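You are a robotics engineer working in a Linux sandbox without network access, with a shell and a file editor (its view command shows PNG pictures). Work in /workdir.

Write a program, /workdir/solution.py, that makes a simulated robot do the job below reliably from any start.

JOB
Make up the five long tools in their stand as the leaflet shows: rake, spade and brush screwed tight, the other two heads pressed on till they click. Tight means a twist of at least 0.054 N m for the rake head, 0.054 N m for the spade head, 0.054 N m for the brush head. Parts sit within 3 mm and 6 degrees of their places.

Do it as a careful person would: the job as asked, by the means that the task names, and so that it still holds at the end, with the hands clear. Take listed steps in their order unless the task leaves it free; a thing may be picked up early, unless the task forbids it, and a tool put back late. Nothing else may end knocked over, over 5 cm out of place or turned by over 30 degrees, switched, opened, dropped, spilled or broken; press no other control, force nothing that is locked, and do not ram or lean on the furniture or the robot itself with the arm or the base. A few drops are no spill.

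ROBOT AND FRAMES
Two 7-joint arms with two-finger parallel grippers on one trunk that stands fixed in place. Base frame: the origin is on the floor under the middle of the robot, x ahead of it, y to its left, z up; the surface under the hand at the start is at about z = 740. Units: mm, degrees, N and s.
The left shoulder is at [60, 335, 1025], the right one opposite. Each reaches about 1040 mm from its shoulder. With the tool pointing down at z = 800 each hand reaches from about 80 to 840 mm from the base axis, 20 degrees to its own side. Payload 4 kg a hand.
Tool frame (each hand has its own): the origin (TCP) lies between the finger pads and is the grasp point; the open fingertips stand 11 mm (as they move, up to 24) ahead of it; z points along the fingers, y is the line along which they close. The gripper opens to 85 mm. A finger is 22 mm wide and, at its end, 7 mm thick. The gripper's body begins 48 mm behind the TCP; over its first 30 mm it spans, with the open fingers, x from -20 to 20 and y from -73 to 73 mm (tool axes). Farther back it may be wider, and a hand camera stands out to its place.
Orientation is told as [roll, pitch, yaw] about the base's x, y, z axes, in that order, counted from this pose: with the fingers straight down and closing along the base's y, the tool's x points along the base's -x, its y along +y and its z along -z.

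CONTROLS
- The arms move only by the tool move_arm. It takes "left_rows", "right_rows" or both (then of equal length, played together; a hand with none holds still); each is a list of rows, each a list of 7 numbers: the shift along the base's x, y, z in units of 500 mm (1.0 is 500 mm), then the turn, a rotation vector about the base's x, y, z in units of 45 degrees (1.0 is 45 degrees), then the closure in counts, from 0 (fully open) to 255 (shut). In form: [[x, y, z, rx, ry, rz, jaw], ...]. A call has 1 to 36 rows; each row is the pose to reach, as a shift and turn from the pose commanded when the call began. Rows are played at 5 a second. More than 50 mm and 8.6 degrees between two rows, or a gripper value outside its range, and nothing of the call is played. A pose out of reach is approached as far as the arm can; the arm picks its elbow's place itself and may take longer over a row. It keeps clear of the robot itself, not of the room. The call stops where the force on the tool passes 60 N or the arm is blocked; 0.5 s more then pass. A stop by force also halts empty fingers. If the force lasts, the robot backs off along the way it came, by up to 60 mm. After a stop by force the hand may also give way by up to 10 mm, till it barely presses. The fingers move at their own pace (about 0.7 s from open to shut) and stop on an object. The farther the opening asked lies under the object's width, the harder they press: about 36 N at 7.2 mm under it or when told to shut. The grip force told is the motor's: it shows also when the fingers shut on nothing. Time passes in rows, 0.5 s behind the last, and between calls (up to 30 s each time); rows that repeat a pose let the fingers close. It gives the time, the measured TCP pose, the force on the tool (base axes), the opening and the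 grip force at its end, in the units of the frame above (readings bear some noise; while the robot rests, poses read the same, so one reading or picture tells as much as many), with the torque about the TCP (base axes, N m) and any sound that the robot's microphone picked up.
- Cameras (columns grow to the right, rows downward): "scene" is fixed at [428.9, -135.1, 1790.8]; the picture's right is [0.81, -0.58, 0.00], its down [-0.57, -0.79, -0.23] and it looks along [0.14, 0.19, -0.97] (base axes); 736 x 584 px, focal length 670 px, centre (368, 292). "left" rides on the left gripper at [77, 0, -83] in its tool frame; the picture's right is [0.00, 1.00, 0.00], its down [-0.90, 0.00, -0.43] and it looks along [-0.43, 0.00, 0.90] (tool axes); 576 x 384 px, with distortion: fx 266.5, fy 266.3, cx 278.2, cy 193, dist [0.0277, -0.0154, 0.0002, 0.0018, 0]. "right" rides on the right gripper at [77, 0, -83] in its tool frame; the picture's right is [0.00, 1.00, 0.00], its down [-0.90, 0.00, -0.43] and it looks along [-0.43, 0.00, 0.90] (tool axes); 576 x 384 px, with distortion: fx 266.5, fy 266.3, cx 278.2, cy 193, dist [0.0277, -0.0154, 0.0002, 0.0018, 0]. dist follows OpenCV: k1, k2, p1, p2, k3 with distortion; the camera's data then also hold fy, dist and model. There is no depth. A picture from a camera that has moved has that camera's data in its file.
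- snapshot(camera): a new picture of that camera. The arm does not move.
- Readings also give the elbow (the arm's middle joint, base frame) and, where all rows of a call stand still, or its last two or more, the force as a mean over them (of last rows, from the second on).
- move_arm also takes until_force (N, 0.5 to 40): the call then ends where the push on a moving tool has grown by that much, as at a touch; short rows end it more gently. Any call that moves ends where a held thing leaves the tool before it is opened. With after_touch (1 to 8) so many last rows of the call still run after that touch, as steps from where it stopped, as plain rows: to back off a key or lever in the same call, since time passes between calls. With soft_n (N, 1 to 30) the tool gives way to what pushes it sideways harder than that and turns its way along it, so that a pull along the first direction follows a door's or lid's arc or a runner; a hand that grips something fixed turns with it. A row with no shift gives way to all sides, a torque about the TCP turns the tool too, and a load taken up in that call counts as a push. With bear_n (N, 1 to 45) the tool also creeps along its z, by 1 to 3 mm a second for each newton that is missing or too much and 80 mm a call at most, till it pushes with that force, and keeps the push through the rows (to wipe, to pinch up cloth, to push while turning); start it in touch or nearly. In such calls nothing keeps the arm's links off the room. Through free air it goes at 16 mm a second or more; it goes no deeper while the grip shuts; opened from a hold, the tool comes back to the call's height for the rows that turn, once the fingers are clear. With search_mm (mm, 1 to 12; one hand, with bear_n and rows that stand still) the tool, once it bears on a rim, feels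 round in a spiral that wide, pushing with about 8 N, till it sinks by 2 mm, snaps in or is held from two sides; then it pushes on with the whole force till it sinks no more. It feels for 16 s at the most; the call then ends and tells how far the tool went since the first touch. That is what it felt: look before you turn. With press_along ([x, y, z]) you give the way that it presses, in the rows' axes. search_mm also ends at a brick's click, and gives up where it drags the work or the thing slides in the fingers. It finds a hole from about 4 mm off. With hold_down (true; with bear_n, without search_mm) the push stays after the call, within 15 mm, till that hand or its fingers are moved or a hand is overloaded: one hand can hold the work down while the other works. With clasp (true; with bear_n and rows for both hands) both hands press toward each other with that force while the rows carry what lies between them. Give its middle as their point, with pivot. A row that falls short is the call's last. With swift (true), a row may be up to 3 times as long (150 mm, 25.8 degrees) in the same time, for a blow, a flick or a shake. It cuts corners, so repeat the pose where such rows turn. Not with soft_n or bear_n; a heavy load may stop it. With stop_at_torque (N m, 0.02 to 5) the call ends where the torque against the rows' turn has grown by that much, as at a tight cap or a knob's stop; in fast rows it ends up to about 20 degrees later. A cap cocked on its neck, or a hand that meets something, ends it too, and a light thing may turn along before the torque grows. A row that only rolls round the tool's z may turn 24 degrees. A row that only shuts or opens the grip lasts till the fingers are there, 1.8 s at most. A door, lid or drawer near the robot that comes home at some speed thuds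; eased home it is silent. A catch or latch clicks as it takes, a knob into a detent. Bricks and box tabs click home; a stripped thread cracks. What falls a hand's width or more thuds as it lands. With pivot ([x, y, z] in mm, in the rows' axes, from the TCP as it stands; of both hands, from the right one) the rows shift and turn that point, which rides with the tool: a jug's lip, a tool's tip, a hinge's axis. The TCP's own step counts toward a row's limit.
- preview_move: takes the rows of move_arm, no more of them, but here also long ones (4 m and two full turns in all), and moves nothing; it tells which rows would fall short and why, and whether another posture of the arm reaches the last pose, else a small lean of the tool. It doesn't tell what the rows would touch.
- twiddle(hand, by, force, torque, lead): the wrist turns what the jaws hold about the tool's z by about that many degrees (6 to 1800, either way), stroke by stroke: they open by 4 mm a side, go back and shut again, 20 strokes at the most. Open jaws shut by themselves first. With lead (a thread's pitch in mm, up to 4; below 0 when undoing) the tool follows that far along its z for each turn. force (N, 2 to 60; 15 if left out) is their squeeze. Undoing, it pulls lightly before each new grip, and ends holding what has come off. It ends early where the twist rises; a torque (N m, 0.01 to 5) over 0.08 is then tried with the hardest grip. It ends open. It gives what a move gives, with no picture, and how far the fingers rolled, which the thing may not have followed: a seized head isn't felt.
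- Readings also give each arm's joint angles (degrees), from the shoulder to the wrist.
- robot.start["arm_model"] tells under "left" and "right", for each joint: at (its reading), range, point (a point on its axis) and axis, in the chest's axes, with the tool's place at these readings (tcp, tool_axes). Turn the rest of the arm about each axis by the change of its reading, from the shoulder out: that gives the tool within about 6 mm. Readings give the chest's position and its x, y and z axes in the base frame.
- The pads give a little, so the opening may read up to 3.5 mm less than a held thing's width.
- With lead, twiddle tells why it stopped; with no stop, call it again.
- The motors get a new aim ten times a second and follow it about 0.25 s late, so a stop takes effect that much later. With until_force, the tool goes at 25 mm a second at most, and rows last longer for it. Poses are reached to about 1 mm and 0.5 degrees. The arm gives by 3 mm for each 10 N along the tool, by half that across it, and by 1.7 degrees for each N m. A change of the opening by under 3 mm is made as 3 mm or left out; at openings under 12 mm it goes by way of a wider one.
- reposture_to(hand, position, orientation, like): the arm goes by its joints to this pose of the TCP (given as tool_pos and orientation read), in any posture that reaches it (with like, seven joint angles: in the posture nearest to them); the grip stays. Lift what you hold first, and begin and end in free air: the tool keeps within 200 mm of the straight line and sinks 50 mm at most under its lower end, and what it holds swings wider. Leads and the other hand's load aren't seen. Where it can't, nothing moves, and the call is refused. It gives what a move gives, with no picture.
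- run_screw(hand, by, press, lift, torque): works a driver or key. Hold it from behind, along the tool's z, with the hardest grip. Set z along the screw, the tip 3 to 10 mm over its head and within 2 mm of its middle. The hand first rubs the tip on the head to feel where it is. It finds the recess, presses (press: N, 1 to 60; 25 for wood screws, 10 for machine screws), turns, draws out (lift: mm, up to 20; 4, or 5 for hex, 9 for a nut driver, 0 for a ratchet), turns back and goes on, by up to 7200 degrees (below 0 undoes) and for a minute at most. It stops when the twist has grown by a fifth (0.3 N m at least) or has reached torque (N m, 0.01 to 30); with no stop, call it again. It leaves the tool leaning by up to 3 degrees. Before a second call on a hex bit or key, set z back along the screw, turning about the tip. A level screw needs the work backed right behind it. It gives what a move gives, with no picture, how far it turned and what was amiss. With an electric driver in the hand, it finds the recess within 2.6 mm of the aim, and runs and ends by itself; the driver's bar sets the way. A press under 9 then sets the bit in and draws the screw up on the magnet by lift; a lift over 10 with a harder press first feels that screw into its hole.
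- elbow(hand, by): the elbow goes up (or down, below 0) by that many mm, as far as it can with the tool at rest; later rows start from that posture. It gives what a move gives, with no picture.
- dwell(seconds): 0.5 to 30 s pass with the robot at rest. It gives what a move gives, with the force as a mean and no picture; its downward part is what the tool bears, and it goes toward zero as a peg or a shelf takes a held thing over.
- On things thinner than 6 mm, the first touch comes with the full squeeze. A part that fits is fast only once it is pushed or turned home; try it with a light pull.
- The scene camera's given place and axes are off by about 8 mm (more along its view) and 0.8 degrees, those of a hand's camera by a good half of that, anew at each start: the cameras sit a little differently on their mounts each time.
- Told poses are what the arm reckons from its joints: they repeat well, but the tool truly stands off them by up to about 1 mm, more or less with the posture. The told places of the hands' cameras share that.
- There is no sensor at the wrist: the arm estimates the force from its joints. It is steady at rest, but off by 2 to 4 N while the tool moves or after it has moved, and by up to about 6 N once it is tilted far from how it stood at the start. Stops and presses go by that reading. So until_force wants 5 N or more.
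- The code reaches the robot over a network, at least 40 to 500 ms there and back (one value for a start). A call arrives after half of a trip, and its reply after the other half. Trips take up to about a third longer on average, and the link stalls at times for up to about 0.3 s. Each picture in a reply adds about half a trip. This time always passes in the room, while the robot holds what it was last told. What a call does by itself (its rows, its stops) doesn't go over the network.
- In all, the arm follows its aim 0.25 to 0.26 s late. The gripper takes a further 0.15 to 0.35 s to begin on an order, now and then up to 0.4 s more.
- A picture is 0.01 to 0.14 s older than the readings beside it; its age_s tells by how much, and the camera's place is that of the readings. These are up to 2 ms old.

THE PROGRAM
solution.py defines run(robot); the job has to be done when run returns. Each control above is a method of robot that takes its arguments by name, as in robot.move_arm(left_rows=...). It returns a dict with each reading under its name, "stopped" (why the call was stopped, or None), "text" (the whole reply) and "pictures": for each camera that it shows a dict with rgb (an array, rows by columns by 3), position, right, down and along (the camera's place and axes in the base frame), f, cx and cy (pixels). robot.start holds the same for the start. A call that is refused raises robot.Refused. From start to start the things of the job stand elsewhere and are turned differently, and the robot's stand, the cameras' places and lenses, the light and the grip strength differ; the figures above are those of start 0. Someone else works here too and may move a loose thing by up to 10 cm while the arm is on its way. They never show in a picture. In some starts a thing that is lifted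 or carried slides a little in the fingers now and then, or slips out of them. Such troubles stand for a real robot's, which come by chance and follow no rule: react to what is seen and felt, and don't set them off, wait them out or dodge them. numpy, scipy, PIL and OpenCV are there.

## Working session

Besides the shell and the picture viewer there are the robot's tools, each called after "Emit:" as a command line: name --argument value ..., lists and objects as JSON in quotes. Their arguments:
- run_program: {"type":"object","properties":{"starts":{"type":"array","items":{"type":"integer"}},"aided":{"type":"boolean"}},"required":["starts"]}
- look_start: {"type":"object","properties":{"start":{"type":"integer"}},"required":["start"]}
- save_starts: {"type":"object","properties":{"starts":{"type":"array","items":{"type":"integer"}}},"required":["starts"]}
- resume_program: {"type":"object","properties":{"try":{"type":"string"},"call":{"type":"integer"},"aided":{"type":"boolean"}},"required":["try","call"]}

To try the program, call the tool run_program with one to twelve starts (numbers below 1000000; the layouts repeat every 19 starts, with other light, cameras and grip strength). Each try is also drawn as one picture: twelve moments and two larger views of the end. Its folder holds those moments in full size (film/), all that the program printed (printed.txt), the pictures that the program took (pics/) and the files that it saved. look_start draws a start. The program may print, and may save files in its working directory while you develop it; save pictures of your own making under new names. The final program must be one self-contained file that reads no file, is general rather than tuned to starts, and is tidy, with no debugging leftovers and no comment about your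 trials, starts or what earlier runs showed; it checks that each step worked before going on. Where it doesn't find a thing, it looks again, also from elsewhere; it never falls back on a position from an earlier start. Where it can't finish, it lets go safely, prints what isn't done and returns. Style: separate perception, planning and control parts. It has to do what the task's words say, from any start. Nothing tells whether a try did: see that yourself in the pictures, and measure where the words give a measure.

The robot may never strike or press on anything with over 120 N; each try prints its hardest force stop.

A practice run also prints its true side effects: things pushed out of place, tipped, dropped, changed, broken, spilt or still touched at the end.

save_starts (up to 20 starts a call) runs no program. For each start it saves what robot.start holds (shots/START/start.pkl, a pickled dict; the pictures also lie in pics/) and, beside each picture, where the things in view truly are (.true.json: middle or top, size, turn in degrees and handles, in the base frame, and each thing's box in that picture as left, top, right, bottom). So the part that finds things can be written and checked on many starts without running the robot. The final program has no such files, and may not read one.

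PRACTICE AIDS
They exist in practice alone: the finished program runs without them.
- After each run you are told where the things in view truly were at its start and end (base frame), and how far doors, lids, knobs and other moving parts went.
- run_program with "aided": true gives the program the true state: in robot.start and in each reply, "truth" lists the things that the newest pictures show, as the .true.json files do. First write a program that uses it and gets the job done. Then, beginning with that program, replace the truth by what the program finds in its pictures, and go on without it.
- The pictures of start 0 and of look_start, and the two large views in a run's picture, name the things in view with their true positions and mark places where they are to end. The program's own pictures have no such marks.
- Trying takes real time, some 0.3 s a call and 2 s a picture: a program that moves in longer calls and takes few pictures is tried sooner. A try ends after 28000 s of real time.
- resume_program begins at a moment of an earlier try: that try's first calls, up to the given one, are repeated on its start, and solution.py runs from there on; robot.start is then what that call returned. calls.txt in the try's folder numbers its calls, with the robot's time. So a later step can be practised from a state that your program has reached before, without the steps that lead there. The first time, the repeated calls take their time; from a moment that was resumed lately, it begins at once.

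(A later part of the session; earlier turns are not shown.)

```bash
cd /workdir/src; cat c1_hand.py c2_job.py
```

```text
# ======================================================================================================
# Control: one arm
# ======================================================================================================

class Mishap(Exception):
    """A step did not work out; it may be worth another go."""


class NoWay(Mishap):
    """An arm found no way, and has not moved into anything."""


class GivenUp(Exception):
    """There were too many mishaps."""


def jaw_for(opening):
    return float(np.interp(opening, [0.0, 18.5, 38.5, 85.0], [255.0, 200.0, 140.0, 0.0]))


class Hand:
    """One arm: its orders and its latest readings."""

    def __init__(self, robot, side):
        self.robot, self.side = robot, side
        self.chain = Chain(robot.start["arm_model"][side], np.array(robot.start["chest position"]))
        self.jaw, self.opening, self.load, self.grasp, self.camera_fix = 0.0, 85.0, None, None, np.zeros(6)
        self.clicks = 0
        self._read(robot.start)
        self.aim = self.pose

    def _read(self, reply):
        side = self.side
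        self.pose = Pose(np.array(reply[f"{side}_tool_pos"], float), from_rpy(reply[f"{side}_orientation"]))
        self.q = np.array(reply[f"{side}_joint angles"], float)
        self.width = reply[f"{side}_gripper_width"]
        self.force, self.torque = (np.array(reply[f"{side}_{name}"], float) for name in ("wrist_force", "torque"))
        self.clicks += any(sound in str(reply.get("heard")) for sound in ("snap", "click"))
        return reply

    def _play(self, rows, goal, **options):
        reply = self._read(self.robot.move_arm(**{f"{self.side}_rows": rows}, **options))
        strayed = np.linalg.norm(self.pose.p - goal.p) > 3.0
        self.aim = self.pose if reply["stopped"] or strayed else goal
        return reply

    def line(self, goal, step=25.0, turn_step=8.0, **options):
        """Moves straight to a pose; tells whether the call was stopped on the way."""
        shift, twist = self.aim.way_to(goal)
        count = int(np.clip(np.ceil(max(np.linalg.norm(shift) / step, np.linalg.norm(twist) / turn_step)), 1, 36))
        rows = [[*(shift * k / count / 500), *(twist * k / count / 45), self.jaw] for k in range(1, count + 1)]
        return bool(self._play(rows, goal, **options)["stopped"])

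    def go(self, goal, **options):
        """Moves straight to a pose that has to be reached."""
        for _ in range(2):
            if self.line(goal, **options):
                break
            if self.aim is goal:
                return
        raise Mishap(f"the {self.side} hand did not get where it should")

    def follow(self, *legs):
        """Goes through legs in one call. Each is an opening, which is set first, and the poses that come after."""
        rows, pose = [], self.aim
        for opening, poses in legs:
            self.opening, jaw, self.jaw = opening, self.jaw, jaw_for(opening)
            for pose in [pose] * (jaw != self.jaw) + poses + poses[-1:]:
                shift, twist = self.aim.way_to(pose)
                rows.append([*(shift / 500), *(twist / 45), self.jaw])
        if self._play(rows, pose)["stopped"] or np.linalg.norm(self.pose.p - pose.p) > 5.0:
            raise Mishap(f"the {self.side} hand did not get where it should")

    def trim(self, goal):
        """Takes out what is left of the way to a pose, by the readings."""
        for _ in range(3):
            shift, twist = self.pose.way_to(goal)
            if np.linalg.norm(shift) < 0.7 and np.linalg.norm(twist) < 0.7:
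                return
            self.go(Pose(self.aim.p + shift, goal.R @ self.pose.R.T @ self.aim.R))

    def sink(self, depth, force, step=3.0):
        """Goes down till it meets that force; tells whether it did."""
        return self.line(self.aim.shifted(-depth * Z), step=step, until_force=force)

    def open(self, opening):
        self.opening, self.load = opening, None
        self._set_jaw(jaw_for(opening))

    def shut(self):
        self._set_jaw(jaw_for(0.0))
        self.opening = self.width

    def _set_jaw(self, jaw):
        if jaw != self.jaw:
            self.jaw = jaw
            self._play([[0.0] * 6 + [jaw]], self.aim)

    def holds(self, kind):
        return -3.6 < self.width - kind.width < 2.5

    def twist_about(self, axis):
        """The torque that the hand reads about an upright axis through a point, in N m."""
        self._read(self.robot.dwell(seconds=0.5))
        return self.torque[2] + np.cross(self.pose.p - axis, self.force)[2] / 1000

    def swing(self, q):
        """Goes by the joints to a posture; tells whether the robot agreed to."""
        self.aim = Pose(*self.chain.forward(q)[:2])
        try:
            reply = self.robot.reposture_to(hand=self.side, position=self.aim.p.tolist(),
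                                            orientation=to_rpy(self.aim.R).tolist(), like=q.tolist())
        except self.robot.Refused:
            self.aim = self.pose
            return False
        if self._read(reply)["stopped"] or np.linalg.norm(self.pose.p - self.aim.p) > 5.0:
            self.aim = self.pose
            raise Mishap(f"the {self.side} arm was stopped on its way")
        return True

    def picture(self):
        self._read(self.robot.dwell(seconds=0.5))
        data = self.robot.snapshot(camera=self.side)["pictures"][self.side]
        return Picture(data, self.pose, self.width, self.camera_fix)


# ======================================================================================================
# Control: both arms in the workplace
# ======================================================================================================

class Crew:
    """The two arms, of which one works at a time, and what they know of the workplace."""

    def __init__(self, robot):
        self.hands = self.left, self.right = Hand(robot, "left"), Hand(robot, "right")
        self.world, self.busy, self.rests = World(), None, {}
        for hand in self.hands:
            poses = [Pose(np.array([500.0, hand.chain.shoulder[1] * share, 1120.0]), tool_axes(0.0))
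                     for share in (0.95, 0.8)]
            self.rests[hand] = next(Planner(hand.chain, hand.q, self.world).look(poses))

    def other(self, hand):
        return self.left if hand is self.right else self.right

    def planner(self, hand, world=None):
        other = self.other(hand)
        return Planner(hand.chain, hand.q, world or self.world, arm_blocks(other.chain, self.rests[other]))

    def best(self, plan_with):
        """The cheaper of the two hands' plans, with the hand in place of the cost, or None."""
        plans = [(plan_with(self.planner(hand)), hand) for hand in self.hands]
        plans = [(plan[0] + 15.0 * (hand is not self.busy), hand, *plan[1:]) for plan, hand in plans if plan]
        return min(plans, key=lambda plan: plan[0])[1:] if plans else None

    def travel(self, hand, postures):
        """Goes through free air to the first of the postures to which there is a way."""
        other = self.other(hand)
        if self.busy is other:
            self.park(other)
        self.busy = hand
        reach = Reach(hand.chain, obstacles(self.world) + arm_blocks(other.chain, other.q), hand.opening, hand.load)
        for q in islice(postures, 8):
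            legs = reach.route(hand.q, q)
            if legs is not None and all(hand.swing(leg) for leg in legs):
                return
        raise NoWay(f"the {hand.side} arm found no way")

    def park(self, hand):
        self.travel(hand, [self.rests[hand]])
        self.busy = None

    def look(self, poses, hand=None):
        """A picture from the first of the poses that the hand, or else either hand, can get to."""
        if hand is None:
            hands = sorted(self.hands, key=lambda hand: hand is not self.busy)
            hand = next((hand for hand in hands if any(True for _ in self.planner(hand).look(poses))), hands[0])
        self.travel(hand, self.planner(hand).look(poses))
        hand.open(85.0)
        return hand.picture()

    # ---- finding things

    def look_round(self, turn_number=0):
        """Each hand's pictures of the mat from above; every other time from other spots."""
        near, far, middle, wide = [(480.0, 720.0, 40.0, 260.0), (550.0, 790.0, -50.0, 230.0),
                                   (440.0, 650.0, 130.0, 250.0)][turn_number % 3]
        views = {}
        for hand in sorted(self.hands, key=lambda hand: hand is not self.busy):
            outer = min(middle + wide * np.sign(hand.chain.shoulder[1]), self.world.wall - 150.0)
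            spots = [(near, outer), (far, outer), (far if hand is self.left else near, middle)]
            views[hand] = [self.look([look_pose(np.array([x, y, TABLE]), height, 0.0, lean) for height in (350.0, 400.0)
                                      for lean in (STRAIGHT_DOWN, 18.0, 33.0, 10.0, 40.0)], hand) for x, y in spots]
        return views

    def locate_stand(self):
        """Looks round till the stand is found; gives the pictures."""
        for turn_number in range(3):
            views = self.look_round(turn_number)
            stand = find_stand(views[self.left] + views[self.right])
            if stand is not None:
                self.world.stand = stand
                return views
        raise Mishap("the stand is nowhere to be seen")

    def survey(self):
        """Finds the stand, the cameras' true places, the bounds of the workplace and the parts."""
        for hand in self.hands:
            self.park(hand)
        views = self.locate_stand()
        pictures = views[self.left] + views[self.right]
        self.world = find_limits(pictures, self.world)
        for hand in sorted(self.hands, key=lambda hand: hand is not self.busy):
            stand = self.world.stand
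            close = [self.look([look_pose(stand.top, distance, stand.inward + side * share, lean)
                                for distance in (210.0, 250.0) for share in (1.0, 0.7, 0.4)], hand)
                     for side, lean in ((-55.0, 35.0), (0.0, 68.0), (55.0, 35.0))]
            calibration = calibrate(views[hand] + close, stand)
            if calibration is None:
                raise Mishap(f"the {hand.side} camera did not get a good view of the stand")
            hand.camera_fix, self.world.stand = calibration
        self.world = find_limits(pictures, self.world)
        self.locate_parts(pictures)

    def locate_parts(self, pictures):
        """Finds the parts that are not in the stand: doubtful ones from close by, missing ones from elsewhere."""
        wanted = [kind for panel in LEAFLET for kind, slot in panel if (kind.role, slot) not in self.world.fitted]
        visited, turn_numbers = [np.zeros(3)], [1, 2]
        while True:
            found = find_parts(pictures, self.world, wanted)
            self.world.loose = [part for _, part in found]
            doubtful = [part.middle for quality, part in found
                        if quality < CLEAR and np.linalg.norm(visited - part.middle, axis=1).min() > 50.0]
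            if doubtful and len(visited) < 10:
                visited.append(doubtful[0])
                poses = [look_pose(doubtful[0], distance, side, lean) for distance in (230.0, 300.0, 370.0)
                         for side in (0.0, 40.0, -40.0) for lean in (STRAIGHT_DOWN, 12.0, 40.0)]
                with suppress(Mishap):
                    pictures = pictures + [self.look(poses)]
            elif len(found) < len(wanted) and turn_numbers:
                pictures = sum(self.look_round(turn_numbers.pop(0)).values(), pictures)
            else:
                return

    def inspect(self, kind, slot, hand=None):
        """Looks at a part's place in the stand; gives how far above its home the part is, or None if it is not there."""
        for side in (0.0, 25.0):
            stand = self.world.stand
            picture = self.look([look_pose(stand.hole(slot) + 55.0 * Z, distance, stand.inward + side * way, lean)
                                 for distance in (235.0, 270.0) for way in (1, -1) for lean in (62.0, 54.0, 70.0)], hand)
            stand = refit_stand(picture, self.world)
            if stand is None:
                raise Mishap("the stand is not where it was")
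            self.world.stand = stand
            quality, height = refit_seated(picture, self.world, kind, slot)
            if quality > FAINT and -3.0 < height < 8.0:
                self.world.fitted.add((kind.role, slot))
                return height
        self.world.fitted.discard((kind.role, slot))
        return None

    # ---- taking and putting down

    def pick(self, part, hand, grasp, posture):
        """Has a close look at a part, lifts it, and sees that it is well held."""
        name = part.kind.name
        self.travel(hand, [posture])
        hand.open(grasp.opening)
        quality, seen = refit_loose(hand.picture(), self.world, part)
        if quality < 0.4:
            raise Mishap(f"the {name} is not where it was")
        self.world.loose = self.world.without(part).loose + [seen]
        grasp = grasp_of(seen, grasp.style)
        if self.planner(hand).pick(seen, grasp, 1.0) is None:
            raise Mishap(f"the {name} lies otherwise than planned for")
        near = grasp.pose.shifted(-30.0 * grasp.pose.R[:, 2])
        hand.go(grasp.hover)
        hand.go(near, step=15.0)
        hand.trim(near)
        if hand.line(hand.aim.shifted(grasp.pose.p - near.p), step=5.0, until_force=9.0):
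            hand.go(grasp.hover)
            raise Mishap(f"the fingers met something at the {name}")
        hand.shut()
        if hand.holds(part.kind):
            hand.load, hand.grasp, self.world = grasp.held, grasp, self.world.without(seen)
            hand.go(grasp.lifted, step=12.0)
            quality, held = refit_held(hand.picture(), hand.load)
            if hand.holds(part.kind) and quality > CLEAR:
                hand.load = held
                return
        self.set_down(hand, grasp)
        raise Mishap(f"the fingers did not get the {name} as they should")

    def set_down(self, hand, grasp):
        """Lowers what the hand holds to the table, lets go and backs off."""
        if hand.width > 2.0 and hand.pose.p[2] > grasp.pose.p[2] + 2.0:
            hand.line(grasp.pose, step=4.0, until_force=8.0)
        hand.open(max(grasp.opening, hand.width + 8.0))
        hand.go(grasp.hover, step=15.0)

    def put_down(self, hand, suits):
        """Lays the held part on a free spot, if possible on one that suits."""
        planner = self.planner(hand)
        spots = chain(planner.put_down(hand.grasp, suits), planner.put_down(hand.grasp, lambda part: True))
        for part, grasp, posture in islice(spots, 5):
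            if hand.holds(part.kind):
                with suppress(NoWay):
                    self.travel(hand, [posture])
                    self.set_down(hand, grasp)
                    self.world.loose.append(part)
                    return
        raise Mishap("the part could not be put down")


# ======================================================================================================
# Control: the job
# ======================================================================================================

THREAD_TURNS, TIGHT = 4, 0.054
FEELING = [(0, 0), (1, 0), (-1, 0), (0, 1), (0, -1), (2, 0), (-2, 0), (1, 1), (1, -1), (-1, 1), (-1, -1), (3, 0), (-3, 0)]


class Job(Crew):
    def __init__(self, robot):
        super().__init__(robot)
        self.step, self.done, self.clicked = None, set(), set()

    def run(self):
        try:
            self.persist(self.survey, recover=self.let_go)
            with suppress(GivenUp):
                self.persist(self.clear_the_way)
            for panel in LEAFLET:
                self.persist(lambda: self.work_through(panel), tries=10)
        except GivenUp:
            print("Giving up.")
        finally:
            self.finish()

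    def persist(self, action, recover=None, tries=4):
        """Does something; after each mishap, takes stock and goes on."""
        for number in range(tries):
            try:
                if number:
                    (recover or self.take_stock)()
                return action()
            except Mishap as mishap:
                print(f"Setback: {mishap}.")
        raise GivenUp

    def let_go(self):
        """Gets the working hand empty and out into free air."""
        hand = self.busy
        if hand is None:
            return
        reach = Reach(hand.chain, obstacles(self.world), hand.opening, hand.load)
        if hand.load is not None and hand.width > 2.0:
            if reach.hand_room([hand.pose]) < 5.0:
                hand.go(hand.aim.shifted(45.0 * Z), step=10.0)
            self.put_down(hand, self.fits_later)
        else:
            hand.open(max(hand.width, SCREW_OPENING))
            if reach.hand_room([hand.pose]) < 10.0:
                hand.go(hand.aim.shifted(-55.0 * hand.aim.R[:, 2]), step=15.0)

    def take_stock(self):
        self.let_go()
        views = self.locate_stand()
        if self.step is not None:
            self.inspect(*self.step)
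        self.locate_parts(views[self.left] + views[self.right])

    def finish(self):
        for action in (self.let_go, self.drop_load, *(partial(self.park, hand) for hand in self.hands)):
            with suppress(Mishap):
                action()
        missing = [f"the {kind.name} at the {COLOURS[slot]} dot" for panel in LEAFLET for kind, slot in panel
                   if (kind, slot) not in self.done]
        print("Not done: " + ", ".join(missing) + "." if missing else "All five tools are made up.")

    def drop_load(self):
        """As a last resort, sets a held part down on whatever is below it."""
        hand = self.busy
        if hand is not None and hand.load is not None:
            while hand.pose.p[2] > TABLE + 25.0 and not hand.sink(min(hand.pose.p[2] - TABLE - 20.0, 150.0), 8.0, 5.0):
                if hand.aim is hand.pose:
                    break
            hand.open(40.0)
            hand.go(hand.aim.shifted(-55.0 * hand.aim.R[:, 2]), step=15.0)

    # ---- the order of work

    def fits_later(self, part):
        """Whether a part could be fitted from where it is when its turn comes."""
        number = next(n for n, panel in enumerate(LEAFLET) if part.kind in dict(panel))
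        slot = 2 if part.kind is FERRULE else part.kind.slot
        left = [other for other in self.world.loose if any(other.kind in dict(panel) for panel in LEAFLET[number + 1:])]
        handles = {("handle", other) for other in SLOTS if other != slot or number > 0}
        later = replace(self.world, loose=left + [part], fitted=self.world.fitted | handles)
        return any(self.planner(hand, later).pick_and_fit(part, slot) for hand in self.hands)

    def move_one_of(self, parts):
        """Brings one of the parts to a better spot; tells whether a hand could get at any."""
        for part in parts:
            plan = self.best(lambda planner: planner.pick_to_move(part))
            if plan is not None:
                self.pick(part, *plan)
                self.put_down(plan[0], self.fits_later)
                return True
        return False

    def clear_the_way(self):
        """Brings out the parts that would be out of reach once the handles stand."""
        awkward = [part for part in self.world.loose if not self.fits_later(part)]
        while self.move_one_of(awkward):
            awkward = [part for part in awkward if part in self.world.loose]

    def work_through(self, panel):
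        """Does the steps of one panel of the leaflet, in whichever order their parts can be got at."""
        for _ in range(3 * len(panel)):
            steps = [step for step in panel if step not in self.done]
            if not steps:
                return
            if not any(self.make_up(*step) for step in steps):
                parts = [part for part in self.world.loose if part.kind in dict(steps)]
                if not parts:
                    raise Mishap(f"the {steps[0][0].name} is nowhere to be seen")
                hindering = sorted(self.world.loose, key=lambda other: gap_between(other, parts[0]))[1:2]
                if not self.move_one_of(parts + hindering):
                    raise Mishap(f"no hand can get at the {parts[0].kind.name}")
        raise Mishap("the work is not getting on")

    def make_up(self, kind, slot):
        """Does one step of the leaflet; tells whether there was a way to."""
        if (kind.role, slot) not in self.world.fitted:
            hole = self.world.stand.hole(slot)
            parts = sorted((p for p in self.world.loose if p.kind is kind), key=lambda p: np.linalg.norm(p.middle - hole))
            plans = ((part, self.best(lambda planner: planner.pick_and_fit(part, slot))) for part in parts)
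            part, plan = next(((part, plan) for part, plan in plans if plan is not None), (None, None))
            if plan is None:
                return False
            self.step = None
            self.pick(part, *plan)
            self.step = kind, slot
            self.fit(plan[0], kind, slot)
        self.step = kind, slot
        if kind.screwed:
            self.screw(kind)
        height = self.inspect(kind, slot)
        if kind in (TAMPER, WIPER) and height is not None and (height > 2.5 or kind not in self.clicked):
            self.press_on_top(kind)
            height = self.inspect(kind, slot)
        if height is None or height > 2.5:
            raise Mishap(f"the {kind.name} is not home")
        self.done.add(self.step)
        return True

    # ---- fitting

    def fit(self, hand, kind, slot):
        """Takes the held part to the stand, measures both again, and puts it in."""
        plan = self.planner(hand).fit(hand.load, slot)
        if plan is None:
            raise Mishap(f"the {kind.name} cannot be fitted as it is held")
        self.travel(hand, plan[2])
        picture = hand.picture()
        quality, held = refit_held(picture, hand.load)
        if not hand.holds(kind) or quality < CLEAR:
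            raise Mishap(f"the {kind.name} has slipped")
        stand = refit_stand(picture.behind(corners_of([held.carried_to(picture.tool)])), self.world)
        if stand is None:
            raise Mishap("the stand is not where it was")
        hand.load, self.world.stand = held, stand
        fitting = Fitting.of(held, stand.seated(kind, slot), plan[1].swing)
        hand.go(fitting.approach, step=15.0, turn_step=5.0)
        hand.go(fitting.entry, step=15.0)
        clicks = hand.clicks
        self.lower(hand, kind, fitting)
        if kind in (TAMPER, WIPER):
            hand.sink(hand.pose.p[2] - fitting.home.p[2] + 6.0, 27.0, step=1.0)
        if hand.clicks > clicks:
            self.clicked.add(kind)
        hand.open(kind.width + 10.0)
        self.world.fitted.add((kind.role, slot))
        hand.go(hand.aim.shifted(fitting.withdrawn.p - fitting.home.p), step=15.0)

    def lower(self, hand, kind, fitting):
        """Feels the part down into or onto its place, trying spots round the one that was seen."""
        depth, needed, pitch = {"handle": (14.0, 8.0, 1.7), "ferrule": (22.0, 16.0, 1.5),
                                "head": (11.0, 4.0 if kind.screwed else 2.6, 2.6)}[kind.role]
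        rim, home = fitting.home.p[2] + fitting.drop, fitting.home
        for back, aside in FEELING:
            above = fitting.above.shifted(pitch * (back * fitting.away + aside * np.cross(Z, fitting.away)))
            hand.go(above, step=10.0)
            hand.trim(above)
            touched = hand.sink(6.0 + depth, 8.0)
            if not hand.holds(kind):
                raise Mishap(f"the {kind.name} has slipped")
            if hand.pose.p[2] < rim - needed and (touched or kind.role != "head"):
                if kind.role != "head":
                    hand.sink(hand.pose.p[2] - home.p[2] + 1.0, 10.0, step=5.0)
                return
            hand.go(hand.aim.shifted((above.p[2] - hand.aim.p[2]) * Z), step=10.0)
        hand.go(fitting.entry)
        hand.go(fitting.approach)
        raise Mishap(f"the {kind.name} did not go in")

    def press_on_top(self, head):
        """Presses a head home with the side of the shut fingers."""
        plan = self.best(lambda planner: planner.pressing(head))
        if plan is None:
            raise Mishap(f"no hand can press on the {head.name}")
        hand, over, postures = plan
        self.travel(hand, postures)
        hand.shut()
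        hand.go(over, step=10.0)
        hand.sink(24.0, 35.0, step=1.5)
        hand.go(over.shifted(30.0 * Z), step=10.0)

    def screw(self, head):
        """Turns a head stroke by stroke till it resists with the twist that is asked for."""
        plan = self.best(lambda planner: planner.screwing(head))
        if plan is None:
            raise Mishap(f"no hand can turn the {head.name}")
        hand = plan[0]
        if self.inspect(head, head.slot, hand) is None:
            raise Mishap(f"the {head.name} is not on its stud")
        stroke = replace(plan[1], axis=self.world.stand.seated(head, head.slot).pose.p)
        hand.open(SCREW_OPENING)
        self.travel(hand, plan[2])
        hand.go(stroke.entry)
        hand.go(stroke.at(0.5), step=12.0)
        hand.follow((SCREW_OPENING, stroke.through(0.5, 0.0)))
        forth, back, firm = (0.0, stroke.through(0.0, 1.0)), (SCREW_OPENING, stroke.through(1.0, 0.0)), 0
        for turned in np.arange(1, (THREAD_TURNS + 2.5) * 360 / stroke.angle) * stroke.angle:
            if turned < THREAD_TURNS * 360 and turned % 360 > stroke.angle:
                hand.follow(forth, back)
                continue
            hand.follow(forth)
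            gripped, twist = hand.holds(head), hand.twist_about(stroke.axis)
            hand.open(SCREW_OPENING)
            twist -= hand.twist_about(stroke.axis)
            note("twist", head.name, turned, round(twist, 3), hand.width)
            firm = firm + 1 if twist > TIGHT and turned > THREAD_TURNS * 360 else 0
            if firm == 2 or not gripped:
                break
            hand.follow(back)
        hand.follow((SCREW_OPENING, stroke.through(float(firm == 2 or not gripped), 0.5)))
        hand.go(stroke.entry, step=15.0)
        if not gripped:
            raise Mishap(f"the {head.name} did not get tight")


def note(*what):
    pass


def run(robot):
    Job(robot).run()
```

```bash
cd /workdir/src; cat p1_space.py kin.py p2_motion.py p3_plans.py
```

```text
# ======================================================================================================
# Planning: the robot's shape, the room it has, and its postures
# ======================================================================================================

FINGER_HALF_WIDTH, FINGER_THICKNESS = 11.0, 7.0
CAMERA_PLACE = np.array([77.0, 0.0, -83.0])


def fingertip(opening):
    """How far the fingertips stand ahead of the TCP: they swing back as they open."""
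    return np.sqrt(57.15 ** 2 - (opening / 2 - 5.0) ** 2) - 32.5


def finger_links(opening):
    """The (y, z) of the two joints of a finger's outer link."""
    return (opening / 2 + 18 + 0.06 * opening, fingertip(opening) - 48), (55 + 0.11 * opening, -65 - 0.35 * opening)


def beads(a, b, radius, count):
    """Spheres (x, y, z, radius) in a row."""
    return np.c_[np.linspace(a, b, count), np.full(count, radius)]


@lru_cache(maxsize=None)
def hand_shape(opening):
    """The hand as spheres in the tool's frame."""
    h, tip = opening / 2, fingertip(opening)
    knee, heel = finger_links(opening)
    finger = [beads([x, h + y, tip - back], [x, h + y, tip - 37], 1.5, 7)
              for x in (-9.5, -3.0, 3.0, 9.5) for y, back in ((1.5, 1.5), (5.5, 1.5), (8.5, 7.0))]
    for x in (-1, 1):
        finger += [beads([7 * x, *knee], [7 * x, *heel], 7.5, 7), beads([6 * x, *heel], [6 * x, 30, -92], 9, 4),
                   beads([13 * x, h + 7, tip - 44], [13 * x, 13, -80], 7.5, 7)]
    finger = np.concatenate(finger)
    body = [beads([0, -12, -68], [0, 12, -68], 21, 2), beads([0, -22, -92], [0, 22, -92], 26, 2),
            beads([0, 0, -122], [0, 0, -180], 42, 4), beads([0, 0, -205], [0, 0, -310], 50, 4),
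            beads([83, 0, -101], [83, 0, -101], 22, 1), beads([48, 0, -121], [64, 0, -114], 10, 2),
            beads([57, -28, -158], [57, 28, -158], 23, 4), beads([-38, 0, -102], [-38, 0, -102], 26, 1)]
    return np.concatenate([finger, finger * [1, -1, 1, 1], *body])


def part_shape(part):
    """A part as spheres."""
    kind = part.kind
    if kind.role == "handle":
        return np.r_[beads(part.at(6), part.at(74), 11, 7), beads(part.at(85), part.at(157), 4.5, 10)]
    if kind.role == "ferrule":
        return beads(part.middle, part.middle, 10, 1)
    return np.r_[beads(part.at(6), part.at(12), 8, 2), beads(part.at(26), part.at(kind.length - 9), kind.bulk[0], 3)]


def placed(spheres, p, R):
    """Spheres of the tool's frame at one tool pose or at an array of them."""
    centres = spheres[:, :3] @ np.swapaxes(R, -1, -2) + p[..., None, :]
    return np.concatenate([centres, np.broadcast_to(spheres[:, 3:], centres.shape[:-1] + (1,))], -1)


def arm_shape(joints):
    """Upper arm and forearm as spheres, from the joints' points."""
    shoulder, elbow, wrist = (joints[..., i, None, :] for i in (1, 3, 5))
    share = np.linspace(0.25, 1.0, 6)[:, None]
    centres = np.concatenate([shoulder + share * (elbow - shoulder), elbow + share * (wrist - elbow)], -2)
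    return np.concatenate([centres, np.full(centres.shape[:-1] + (1,), 62.0)], -1)


def block(pose, low, high, rounding=0.0):
    """An obstacle: the box between two corners of a frame, grown all round by `rounding`."""
    low, high = np.array(low, float), np.array(high, float)
    return pose.world((low + high) / 2), pose.R, (high - low) / 2, rounding


def part_blocks(part):
    kind, (w, t) = part.kind, part.kind.bulk
    if kind.role == "handle":
        return [block(part.pose, [-t, -w, 0], [t, w, GRIP_LENGTH]),
                block(part.pose, [0, 0, GRIP_LENGTH], [0, 0, kind.length - SHAFT_RADIUS], SHAFT_RADIUS)]
    if kind.role == "ferrule":
        return [block(part.pose, [-3, -3, 4], [3, 3, kind.length - 4], 5.0)]
    return [block(part.pose, [-3, -3, 3], [3, 3, 16], 4.0),
            block(part.pose, [3 - t, 3 - w, 19], [t - 3, w - 3, kind.length - 2], 3.0)]


def stand_block(stand):
    return block(stand.pose, [*-STAND_HALF, -STAND_HEIGHT], [*STAND_HALF, 0.0])


def room_blocks(world):
    floor = Pose(np.zeros(3), np.eye(3))
    foot, lean, half = world.leaflet
    sheet = Pose(np.array([*foot, TABLE]), turn(Z, lean) @ turn(Y, 90.0 - LEAFLET_SLOPE))
    return [block(floor, [world.front - 20, -2000, 0], [2000, 2000, TABLE - 8]),
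            block(floor, [-1000, world.wall, 0], [2000, 2000, 3000], 10.0),
            block(floor, [world.front, -2000, 0], [2000, world.border - 150, TABLE + 170]),
            block(floor, [-200, -430, 0], [160, 430, 900], 10.0),
            block(sheet, [0, -half, -50], [150, half, LEAFLET_LENGTH], 6.0)]


def obstacles(world):
    blocks = room_blocks(world) + [b for part in world.loose for b in part_blocks(part)]
    if world.stand is not None:
        blocks += [stand_block(world.stand)] + [b for part in world.in_stand() for b in part_blocks(part)]
    return blocks


def arm_blocks(chain, q):
    """An arm at rest, as an obstacle for the other one."""
    p, R, joints, _ = chain.forward(q)
    hand = np.r_[beads([0, 0, -20], [0, 0, -20], 75, 1), beads([25, 0, -100], [0, 0, -260], 85, 3)]
    return [(ball[:3], np.eye(3), np.zeros(3), ball[3]) for ball in np.r_[placed(hand, p, R), arm_shape(joints)[2:]]]


class Space:
    """Tells how much room there is between spheres and a set of obstacles."""

    def __init__(self, blocks):
        centres, R, self.half, self.rounding = (np.array(column, np.float32) for column in zip(*blocks))
        self.axes = R.transpose(1, 2, 0).reshape(3, -1)
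        self.offsets = np.einsum("mi,mij->jm", centres, R)

    def room(self, spheres):
        spheres = spheres.astype(np.float32)
        local = (spheres[..., :3] @ self.axes).reshape(spheres.shape[:-1] + self.offsets.shape) - self.offsets
        out = np.abs(local) - self.half.T
        distance = np.sqrt(np.square(np.maximum(out, 0)).sum(-2)) + np.minimum(out.max(-2), 0) - self.rounding
        return (distance.min(-1) - spheres[..., 3]).min(-1)


def spin(axis, rad):
    """Rotation matrices about one axis, for an array of angles."""
    k = np.array([[0, -axis[2], axis[1]], [axis[2], 0, -axis[0]], [-axis[1], axis[0], 0]])
    rad = np.asarray(rad)[..., None, None]
    return np.eye(3) + np.sin(rad) * k + (1 - np.cos(rad)) * (k @ k)


class Chain:
    """Kinematics of one arm, which points straight up when all joints are at zero."""

    def __init__(self, model, chest):
        self.low, self.high = np.array(model["range"], float).T
        self.points, self.axes = np.array(model["point"]) + chest, unit(model["axis"])
        self.tcp, self.tool = np.array(model["tcp"]) + chest, np.array(model["tool_axes"]).T
        self.tcp, self.tool, self.points, self.axes = self.forward(-np.array(model["at"], float))
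        self.signs = np.sign(self.axes.sum(axis=1))
        self.shoulder = self.points[1]
        self.upper, self.fore, self.hand = np.diff([*self.points[1::2, 2], self.tcp[2]])

    def forward(self, q):
        """Tool place, tool axes, joint points and joint axes, for one posture or an array of them."""
        q = np.radians(q)
        R, t = np.broadcast_to(np.eye(3), q.shape[:-1] + (3, 3)), np.zeros(q.shape[:-1] + (3,))
        points, axes = [], []
        for i in range(7):
            points.append(R @ self.points[i] + t)
            axes.append(R @ self.axes[i])
            R = R @ spin(self.axes[i], q[..., i])
            t = points[-1] - R @ self.points[i]
        return R @ self.tcp + t, R @ self.tool, np.stack(points, -2), np.stack(axes, -2)

    def stretch(self, pose):
        """How much farther the wrist could still get from the shoulder."""
        return self.upper + self.fore - np.linalg.norm(pose.p - self.hand * pose.R[:, 2] - self.shoulder)

    def slack(self, q):
        return np.minimum(q - self.low, self.high - q).min(axis=-1)

    def postures(self, pose, swivels=np.radians(np.arange(-100, 101, 10))):
        """Rough postures for a pose: the elbow at each swivel, the wrist bent either way."""
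        wrist = pose.p - self.hand * pose.R[:, 2]
        d = np.linalg.norm(wrist - self.shoulder)
        along = (self.upper ** 2 - self.fore ** 2 + d * d) / (2 * d)
        if abs(along) >= self.upper:
            return np.empty((0, 7))
        n = (wrist - self.shoulder) / d
        up = unit(Z - n * n[2])
        ring = np.outer(np.cos(swivels), up) + np.outer(np.sin(swivels), np.cross(n, up))
        upper = n * along + ring * np.sqrt(self.upper ** 2 - along ** 2)
        R, angles = np.eye(3), []
        for link in (upper, n * d - upper):
            v = unit(np.einsum("...ji,...j->...i", R, link))
            angles += [np.arctan2(v[:, 1], v[:, 0]), np.arccos(v[:, 2])]
            R = R @ spin(Z, angles[-2]) @ spin(Y, angles[-1])
        M = R.transpose(0, 2, 1) @ pose.R @ self.tool.T
        q = [np.stack(angles + [np.arctan2(s * M[:, 1, 2], s * M[:, 0, 2]), s * np.arccos(M[:, 2, 2].clip(-1, 1)),
                                np.arctan2(s * M[:, 2, 1], -s * M[:, 2, 0])], 1) for s in (1, -1)]
        return np.degrees(np.concatenate(q)) * self.signs

    def settle(self, q, pose, rounds=12):
        """The postures nearest to q that reach the pose, and whether each got there."""
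        q = np.array(q, float)
        for _ in range(rounds):
            p, R, points, axes = self.forward(q)
            twist = Rotation.from_matrix(pose.R @ np.swapaxes(R, -1, -2)).as_rotvec()
            error = np.concatenate([pose.p - p, 300 * twist], -1)
            if np.abs(error).max() < 0.05:
                break
            J = np.concatenate([np.cross(axes, p[..., None, :] - points), 300 * axes], -1)
            weights = np.linalg.solve(np.swapaxes(J, -1, -2) @ J + 25 * np.eye(6), error[..., None])
            q = q + np.degrees((J @ weights)[..., 0]).clip(-20, 20)
        return q, np.abs(error).max(axis=-1) < 1.0


class Reach:
    """Postures and routes for one arm, with one shape of hand and load, among one set of obstacles."""

    def __init__(self, chain, blocks, opening, load=None):
        self.chain, self.space = chain, Space(blocks)
        self.shape = hand_shape(round(opening))
        if load is not None:
            self.shape = np.r_[self.shape, part_shape(load)]

    def hand_room(self, poses):
        p, R = np.array([pose.p for pose in poses]), np.array([pose.R for pose in poses])
        return float(self.space.room(placed(self.shape, p, R)).min())

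    def room(self, q):
        p, R, joints, _ = self.chain.forward(q)
        return self.space.room(np.concatenate([placed(self.shape, p, R), arm_shape(joints)], -2))

    def postures(self, poses, near=None):
        """(cost, posture) for the first pose from which the arm can go on through the others, the best first."""
        chain = self.chain
        if min(chain.stretch(pose) for pose in poses) < 10.0:
            return []
        q = chain.postures(poses[0])
        q = q[chain.slack(q) > 5.0]
        cost, good, first = 0.3 * np.abs(q[:, 2]), np.ones(len(q), bool), None
        for pose in poses if len(q) else ():
            q, there = chain.settle(q, pose)
            first = q if first is None else first
            slack, room = chain.slack(q), self.space.room(arm_shape(chain.forward(q)[2]))
            good &= there & (slack > 5.0) & (room > 5.0)
            strain = np.maximum(25 - slack, 0) + np.maximum(25 - np.abs(q[:, 5]), 0) + np.maximum(40 - room, 0) / 2
            cost = cost + 2 * strain / len(poses)
        if near is not None and len(q):
            cost = cost + 0.1 * np.abs(first - near).sum(axis=1)
        return [(cost[i], first[i]) for i in np.argsort(cost) if good[i]]

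    def route(self, start, goal):
        """Postures that lead from one posture to another in short legs and touch nothing, or None."""
        need = min(10.0, self.room(start) - 1.0, self.room(goal) - 1.0)
        exits, entries = self._detours(start, need), self._detours(goal, need)
        ways = sorted(((a + b + np.linalg.norm(pa - pb), i, j) for i, (a, pa, _) in enumerate(exits)
                       for j, (b, pb, _) in enumerate(entries)))
        for _, i, j in ways:
            a, b = exits[i][2], entries[j][2]
            middle = self._legs(a[-1] if a else start, b[-1] if b else goal, need)
            if middle is not None:
                return a + middle + (b[-2::-1] + [goal] if b else [])
        return None

    def _detours(self, q, need):
        """(length, end, legs) of the clear ways from a posture up and back into more open air."""
        p, R = self.chain.forward(q)[:2]
        high = max(TABLE + 260 - p[2], 30.0)
        ways = [(0.0, p, [])]
        for shift in ([0, 0, 60], [-70, 0, 20], [0, 0, high], [-70, 0, high], [-140, 0, 60], [0, 0, high + 70]):
            pose = Pose(p + shift, R)
            end, there = self.chain.settle(q, pose) if self.chain.stretch(pose) > 5.0 else (q, False)
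            legs = self._legs(q, end, need) if there else None
            if legs is not None:
                ways.append((np.linalg.norm(shift), pose.p, legs))
        return ways

    def _legs(self, start, goal, need):
        """Blends the joints but keeps the TCP on the straight line."""
        chain = self.chain
        p0, p1 = chain.forward(start)[0], chain.forward(goal)[0]
        count = max(1, int(np.ceil(max(np.abs(goal - start).max() / 50, np.linalg.norm(p1 - p0) / 300))))
        legs, last = [], start
        for share in np.arange(1, count + 1) / count:
            q = start + share * (goal - start)
            if share < 1.0:
                pose = Pose(p0 + share * (p1 - p0), chain.forward(q)[1])
                bent, there = chain.settle(q, pose)
                q = bent if there and chain.slack(bent) > 3.0 and np.abs(bent - q).max() < 30.0 else q
            steps = np.linspace(last, q, 4 + int(np.abs(q - last).sum() / 4))
            heights = chain.forward(steps)[0][:, 2]
            if chain.slack(q) < 3.0 or heights.min() < min(heights[[0, -1]]) - 35 or self.room(steps).min() < need:
                return None
            legs.append(q)
            last = q
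        return legs


# ======================================================================================================
# Planning: looks, grasps, and the ways into the stand
# ======================================================================================================

CAMERA_AXIS = unit([-0.43, 0.0, 0.90])
STRAIGHT_DOWN = 25.5    # the lean at which a hand's camera looks straight down
TABLE_GAP = 1.5         # left between the fingers and the table
SCREW_OPENING = 22.0


def look_pose(target, distance, camera_side=0.0, lean=STRAIGHT_DOWN):
    R = tool_axes(camera_side, lean)
    return Pose(target - R @ (distance * CAMERA_AXIS + CAMERA_PLACE), R)


def between(a, b, count):
    shift, twist = a.way_to(b)
    return [Pose(a.p + share * shift, Rotation.from_rotvec(share * twist, degrees=True).as_matrix() @ a.R)
            for share in np.linspace(0.0, 1.0, count)]


@dataclass(frozen=True, eq=False)
class Grasp:
    """Where the fingers shut on a part, how wide they come, and how the part then sits in the tool's frame."""
    pose: Pose
    opening: float
    held: Part
    style: tuple
    cost: float

    @property
    def hover(self):
        return self.pose.shifted(-90.0 * self.pose.R[:, 2])

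    @property
    def lifted(self):
        return self.pose.shifted(45.0 * Z)


def grasp_of(part, style, cost=0.0):
    """The style is the bearing of the camera from a lying part's tip or a standing part's face, the lean, the
    angle by which the fingers will swing the part into line, and the room between fingers and part."""
    side, lean, askew, play = style
    kind, sin, cos = part.kind, np.sin(np.radians(lean)), np.cos(np.radians(lean))
    tip_height = TABLE_GAP + FINGER_HALF_WIDTH * abs(sin)
    if part.upright:
        facing = bearing(part.pose.R[:, 0]) + side
        part = Part.standing(kind, part.pose.p, facing)
        tip = part.pose.p + heading(facing) * FINGER_HALF_WIDTH * cos * np.sign(lean)
    else:
        direction = bearing(part.axis) + askew
        part, facing = Part.lying(kind, part.middle, direction), direction + side
        rise, slant = part.at(7)[2] - TABLE - tip_height, sin * np.cos(np.radians(side))
        edge = min((FINGER_HALF_WIDTH - rise * slant) / cos, rise * cos / slant if slant > 0.01 else np.inf)
        tip = part.at(kind.hold) - heading(direction) * edge
    R = tool_axes(facing, lean)
    pose = Pose(np.array([*tip[:2], TABLE + tip_height]) - R[:, 2] * fingertip(kind.width), R)
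    return Grasp(pose, kind.width + 2 * play, part.held_by(pose), style, cost)


def fitting_grasps(part):
    """Grasps with which a part can go straight into the stand, the best first."""
    if part.upright:
        styles = [((side, lean, 0.0, play), abs(lean - 38.0) + 4 * (7.0 - play))
                  for lean in (38.0, 46.0, 54.0, 33.0) for side in np.arange(0.0, 360.0, 15.0) for play in (7.0, 4.0)]
    else:
        styles = [((0.0, lean, askew, play), abs(lean + 12.0) + 4 * (6.0 - play))
                  for lean in (-12.0, -5.0, -19.0) for play in (6.0, 4.0) for askew in (0.0, 180.0)[:1 + (part.kind is FERRULE)]]
    return sorted((grasp_of(part, *style) for style in styles), key=lambda grasp: grasp.cost)


def moving_grasps(part):
    """Grasps that only have to bring a part to a better spot on the table."""
    leans = (12.0, -12.0, 25.0, 38.0, 52.0)
    if part.upright:
        styles = [((side, lean, 0.0, play), abs(lean) / 4 + 4 * (7.0 - play))
                  for lean in leans for side in np.arange(0.0, 360.0, 20.0) for play in (7.0, 4.0)]
    else:
        styles = [((side, lean, askew, play), abs(lean) / 4 + abs(askew) + 2 * (11.0 - play))
                  for lean in leans for side in (0.0, 180.0) for askew in (0.0, 15.0, -15.0, 30.0, -30.0)
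                  for play in (11.0, 6.0)]
    return sorted((grasp_of(part, *style) for style in styles), key=lambda grasp: grasp.cost)


def carrying(held, goal):
    """The tool pose that brings a held part to where `goal` is."""
    R = goal.pose.R @ held.pose.R.T
    return Pose(goal.pose.p - R @ held.pose.p, R)


@dataclass(frozen=True, eq=False)
class Fitting:
    """The tool poses of a part's way into the stand."""
    home: Pose
    drop: float         # how far above its home the part is clear of the stand and the handle
    away: np.ndarray    # the level way back from the stand
    swing: float

    @staticmethod
    def of(held, seated, swing):
        seated = Part(seated.kind, seated.pose.turned(turn(Z, swing)))
        drop = {"handle": HOLE_DEPTH, "ferrule": HANDLES[0].length - GRIP_LENGTH, "head": 10.0}[seated.kind.role]
        return Fitting(carrying(held, seated), drop, -seated.pose.R[:, 0], swing)

    @property
    def above(self):
        return self.home.shifted((self.drop + 6.0) * Z)

    @property
    def entry(self):
        return self.above.shifted(10.0 * Z)

    @property
    def approach(self):
        return self.entry.shifted(55.0 * self.away)

    @property
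    def withdrawn(self):
        return self.home.shifted(60.0 * self.away + 15.0 * Z)

    def sighting(self, dot, distance):
        """From here the camera sees both the held part and the marks on the stand."""
        lean = np.degrees(np.arccos(-self.home.R[2, 2]))
        return look_pose(dot, distance, bearing(-self.away), min(lean, 62.0))


@dataclass(frozen=True, eq=False)
class Stroke:
    """A clockwise swing of the level hand round the socket of a head."""
    axis: np.ndarray
    first: float
    last: float

    @property
    def angle(self):
        return self.first - self.last

    def at(self, share):
        R = tool_axes(self.first - share * self.angle, 78.0)
        return Pose(self.axis + 2.0 * Z - R[:, 2] * (fingertip(2 * SOCKET_RADIUS) - 8.0), R)

    def through(self, start, end):
        count = int(np.ceil(abs(end - start) * self.angle / 8.0))
        return [self.at(share) for share in np.linspace(start, end, count + 1)[1:]]

    @property
    def entry(self):
        return self.at(0.5).shifted(-55.0 * self.at(0.5).R[:, 2])


class Planner:
    """Plans for one arm in the world as it is known, while the other arm rests."""

    def __init__(self, chain, q, world, others=()):
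        self.chain, self.q, self.world, self.others = chain, q, world, list(others)

    def reach(self, opening, load=None, world=None):
        return Reach(self.chain, obstacles(world or self.world) + self.others, opening, load)

    def look(self, poses):
        """Postures for those of the poses that are in reach and free for the open hand."""
        reach = self.reach(85.0)
        for pose in poses:
            if self.chain.stretch(pose) > 10.0 and reach.hand_room([pose]) > 15.0:
                yield from (q for _, q in reach.postures([pose], self.q)[:2])

    def pick(self, part, grasp, margin=2.5):
        """(cost, posture) over the part for a grasp, or None."""
        poses = [grasp.hover, grasp.pose, grasp.lifted]
        if min(self.chain.stretch(pose) for pose in poses) < 10.0:
            return None
        reach = self.reach(grasp.opening, world=self.world.without(part))
        room = reach.hand_room(between(grasp.hover, grasp.pose, 7) + between(grasp.pose, grasp.lifted, 4))
        postures = reach.postures(poses, self.q) if room > margin else []
        return (grasp.cost + postures[0][0] + 5 * max(8.0 - room, 0.0), postures[0][1]) if postures else None

    def fit(self, held, slot):
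        """(cost, fitting, postures to sight it from) for bringing a held part into the stand, or None."""
        kind, world = held.kind, self.world
        near = self.reach(kind.width + 14.0, world=replace(world, fitted={f for f in world.fitted if f[1] != slot}))
        laden, found = self.reach(kind.width, held), []
        for swing in (0.0, 15.0, -15.0, 30.0, -30.0) if kind in (FERRULE, BRUSH, TAMPER) else (0.0,):
            fitting = Fitting.of(held, world.stand.seated(kind, slot), swing)
            poses = [fitting.approach, fitting.above, fitting.home, fitting.withdrawn]
            for distance in (215.0, 250.0, 290.0) if near.hand_room(poses) > 5.0 else ():
                sighting = fitting.sighting(world.stand.dot(slot), distance)
                clear = laden.hand_room([sighting]) > 12.0 and laden.hand_room(between(sighting, poses[0], 6)) > 5.0
                postures = near.postures([sighting, *poses], self.q) if clear else []
                if postures:
                    found.append((postures[0][0] + abs(swing), fitting, [q for _, q in postures]))
                    break
            if found and found[-1][0] < 45.0:
                break
        return min(found, key=lambda plan: plan[0], default=None)

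    def pick_and_fit(self, part, slot):
        """(cost, grasp, posture) for the best grasp that takes a part straight into the stand, or None."""
        best, fits = None, {}
        for grasp in fitting_grasps(part):
            if best is not None and grasp.cost > best[0] - 15.0:
                break
            pick, lean = self.pick(part, grasp), grasp.style[1]
            if pick is not None and lean not in fits:
                fits[lean] = self.fit(grasp.held, slot)
            if pick is not None and fits[lean] is not None and (best is None or pick[0] < best[0]):
                best = (pick[0], grasp, pick[1], fits[lean][0])
        return None if best is None else (best[0] + best[3], best[1], best[2])

    def pick_to_move(self, part):
        """(cost, grasp, posture) for the best grasp that gets a part off its spot, or None."""
        best = None
        for grasp in moving_grasps(part):
            if best is not None and grasp.cost > best[0] - 15.0:
                break
            pick = self.pick(part, grasp)
            if pick is not None and (best is None or pick[0] < best[0]):
                best = (pick[0], grasp, pick[1])
        return best

    def put_down(self, grasp, suits):
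        """Yields (part, grasp, posture) for free spots where the part that a grasp took can be let go."""
        world, part = self.world, grasp.held.carried_to(grasp.pose)
        reach, space = self.reach(grasp.opening), Space(obstacles(world)[1:])
        spots = np.array([[x, y, part.middle[2]] for x in np.arange(world.front + 60.0, 760.0, 30.0)
                          for y in np.arange(world.border + 50.0, world.wall - 80.0, 30.0)])
        spots = spots[spots[:, 0] > world.front + 30.0 + part.kind.length / 2]
        room = space.room(np.c_[spots, np.full(len(spots), part.kind.length / 2)][:, None])
        awkward = np.linalg.norm(spots[:, :2] - [540.0, 0.6 * self.chain.shoulder[1]], axis=1) - 3 * room.clip(0, 60)
        for spot in spots[np.argsort(np.where(room > 15.0, awkward, np.inf))[:min(25, (room > 15.0).sum())]]:
            for direction in (0.0, 45.0, -45.0, 90.0, -90.0, 135.0, -135.0, 180.0):
                spin_by = turn(Z, direction - bearing(part.pose.R[:, 0] if part.upright else part.axis))
                moved = replace(grasp, pose=grasp.pose.turned(spin_by, part.middle).shifted(spot - part.middle))
                poses, there = [moved.lifted, moved.pose, moved.hover], moved.held.carried_to(moved.pose)
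                postures = reach.postures(poses, self.q) if reach.hand_room(poses) > 8.0 else []
                if postures and suits(there):
                    yield there, moved, postures[0][1]

    def screwing(self, head):
        """(cost, stroke, postures at its entry) for the widest stroke round a head on its stud, or None."""
        world, axis = self.world, self.world.stand.seated(head, head.slot).pose.p
        reach = self.reach(SCREW_OPENING, world=replace(world, fitted={f for f in world.fitted if f[1] != head.slot}))
        sides = world.stand.inward + np.arange(50.0, -51.0, -5.0)
        poses = [Stroke(axis, side, side).at(0.0) for side in sides]
        free = [reach.hand_room([pose]) > 6.0 and self.chain.stretch(pose) > 10.0 for pose in poses]
        strokes = [Stroke(axis, sides[a], sides[b]) for a in range(len(sides)) for b in range(a + 6, len(sides))
                   if all(free[a:b + 1])]
        for stroke in sorted(strokes, key=lambda stroke: -stroke.angle):
            postures = reach.postures([stroke.entry, *map(stroke.at, (0.5, 0.0, 0.5, 1.0))], self.q)
            if postures:
                return postures[0][0] - stroke.angle, stroke, [q for _, q in postures]
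        return None

    def pressing(self, head):
        """(cost, pose just over the head, postures higher up) for pressing on it with shut fingers, or None."""
        top = self.world.stand.seated(head, head.slot).at(head.length)
        for side in (0.0, 20.0, -20.0):
            R = tool_axes(self.world.stand.inward + side, 78.0)
            over = Pose(top + (FINGER_HALF_WIDTH + 12.0) * Z - R[:, 2] * (fingertip(0.0) - 3.0), R)
            postures = self.reach(85.0).postures([over.shifted(30.0 * Z), over], self.q)
            if postures:
                return postures[0][0], over, [q for _, q in postures]
        return None
```

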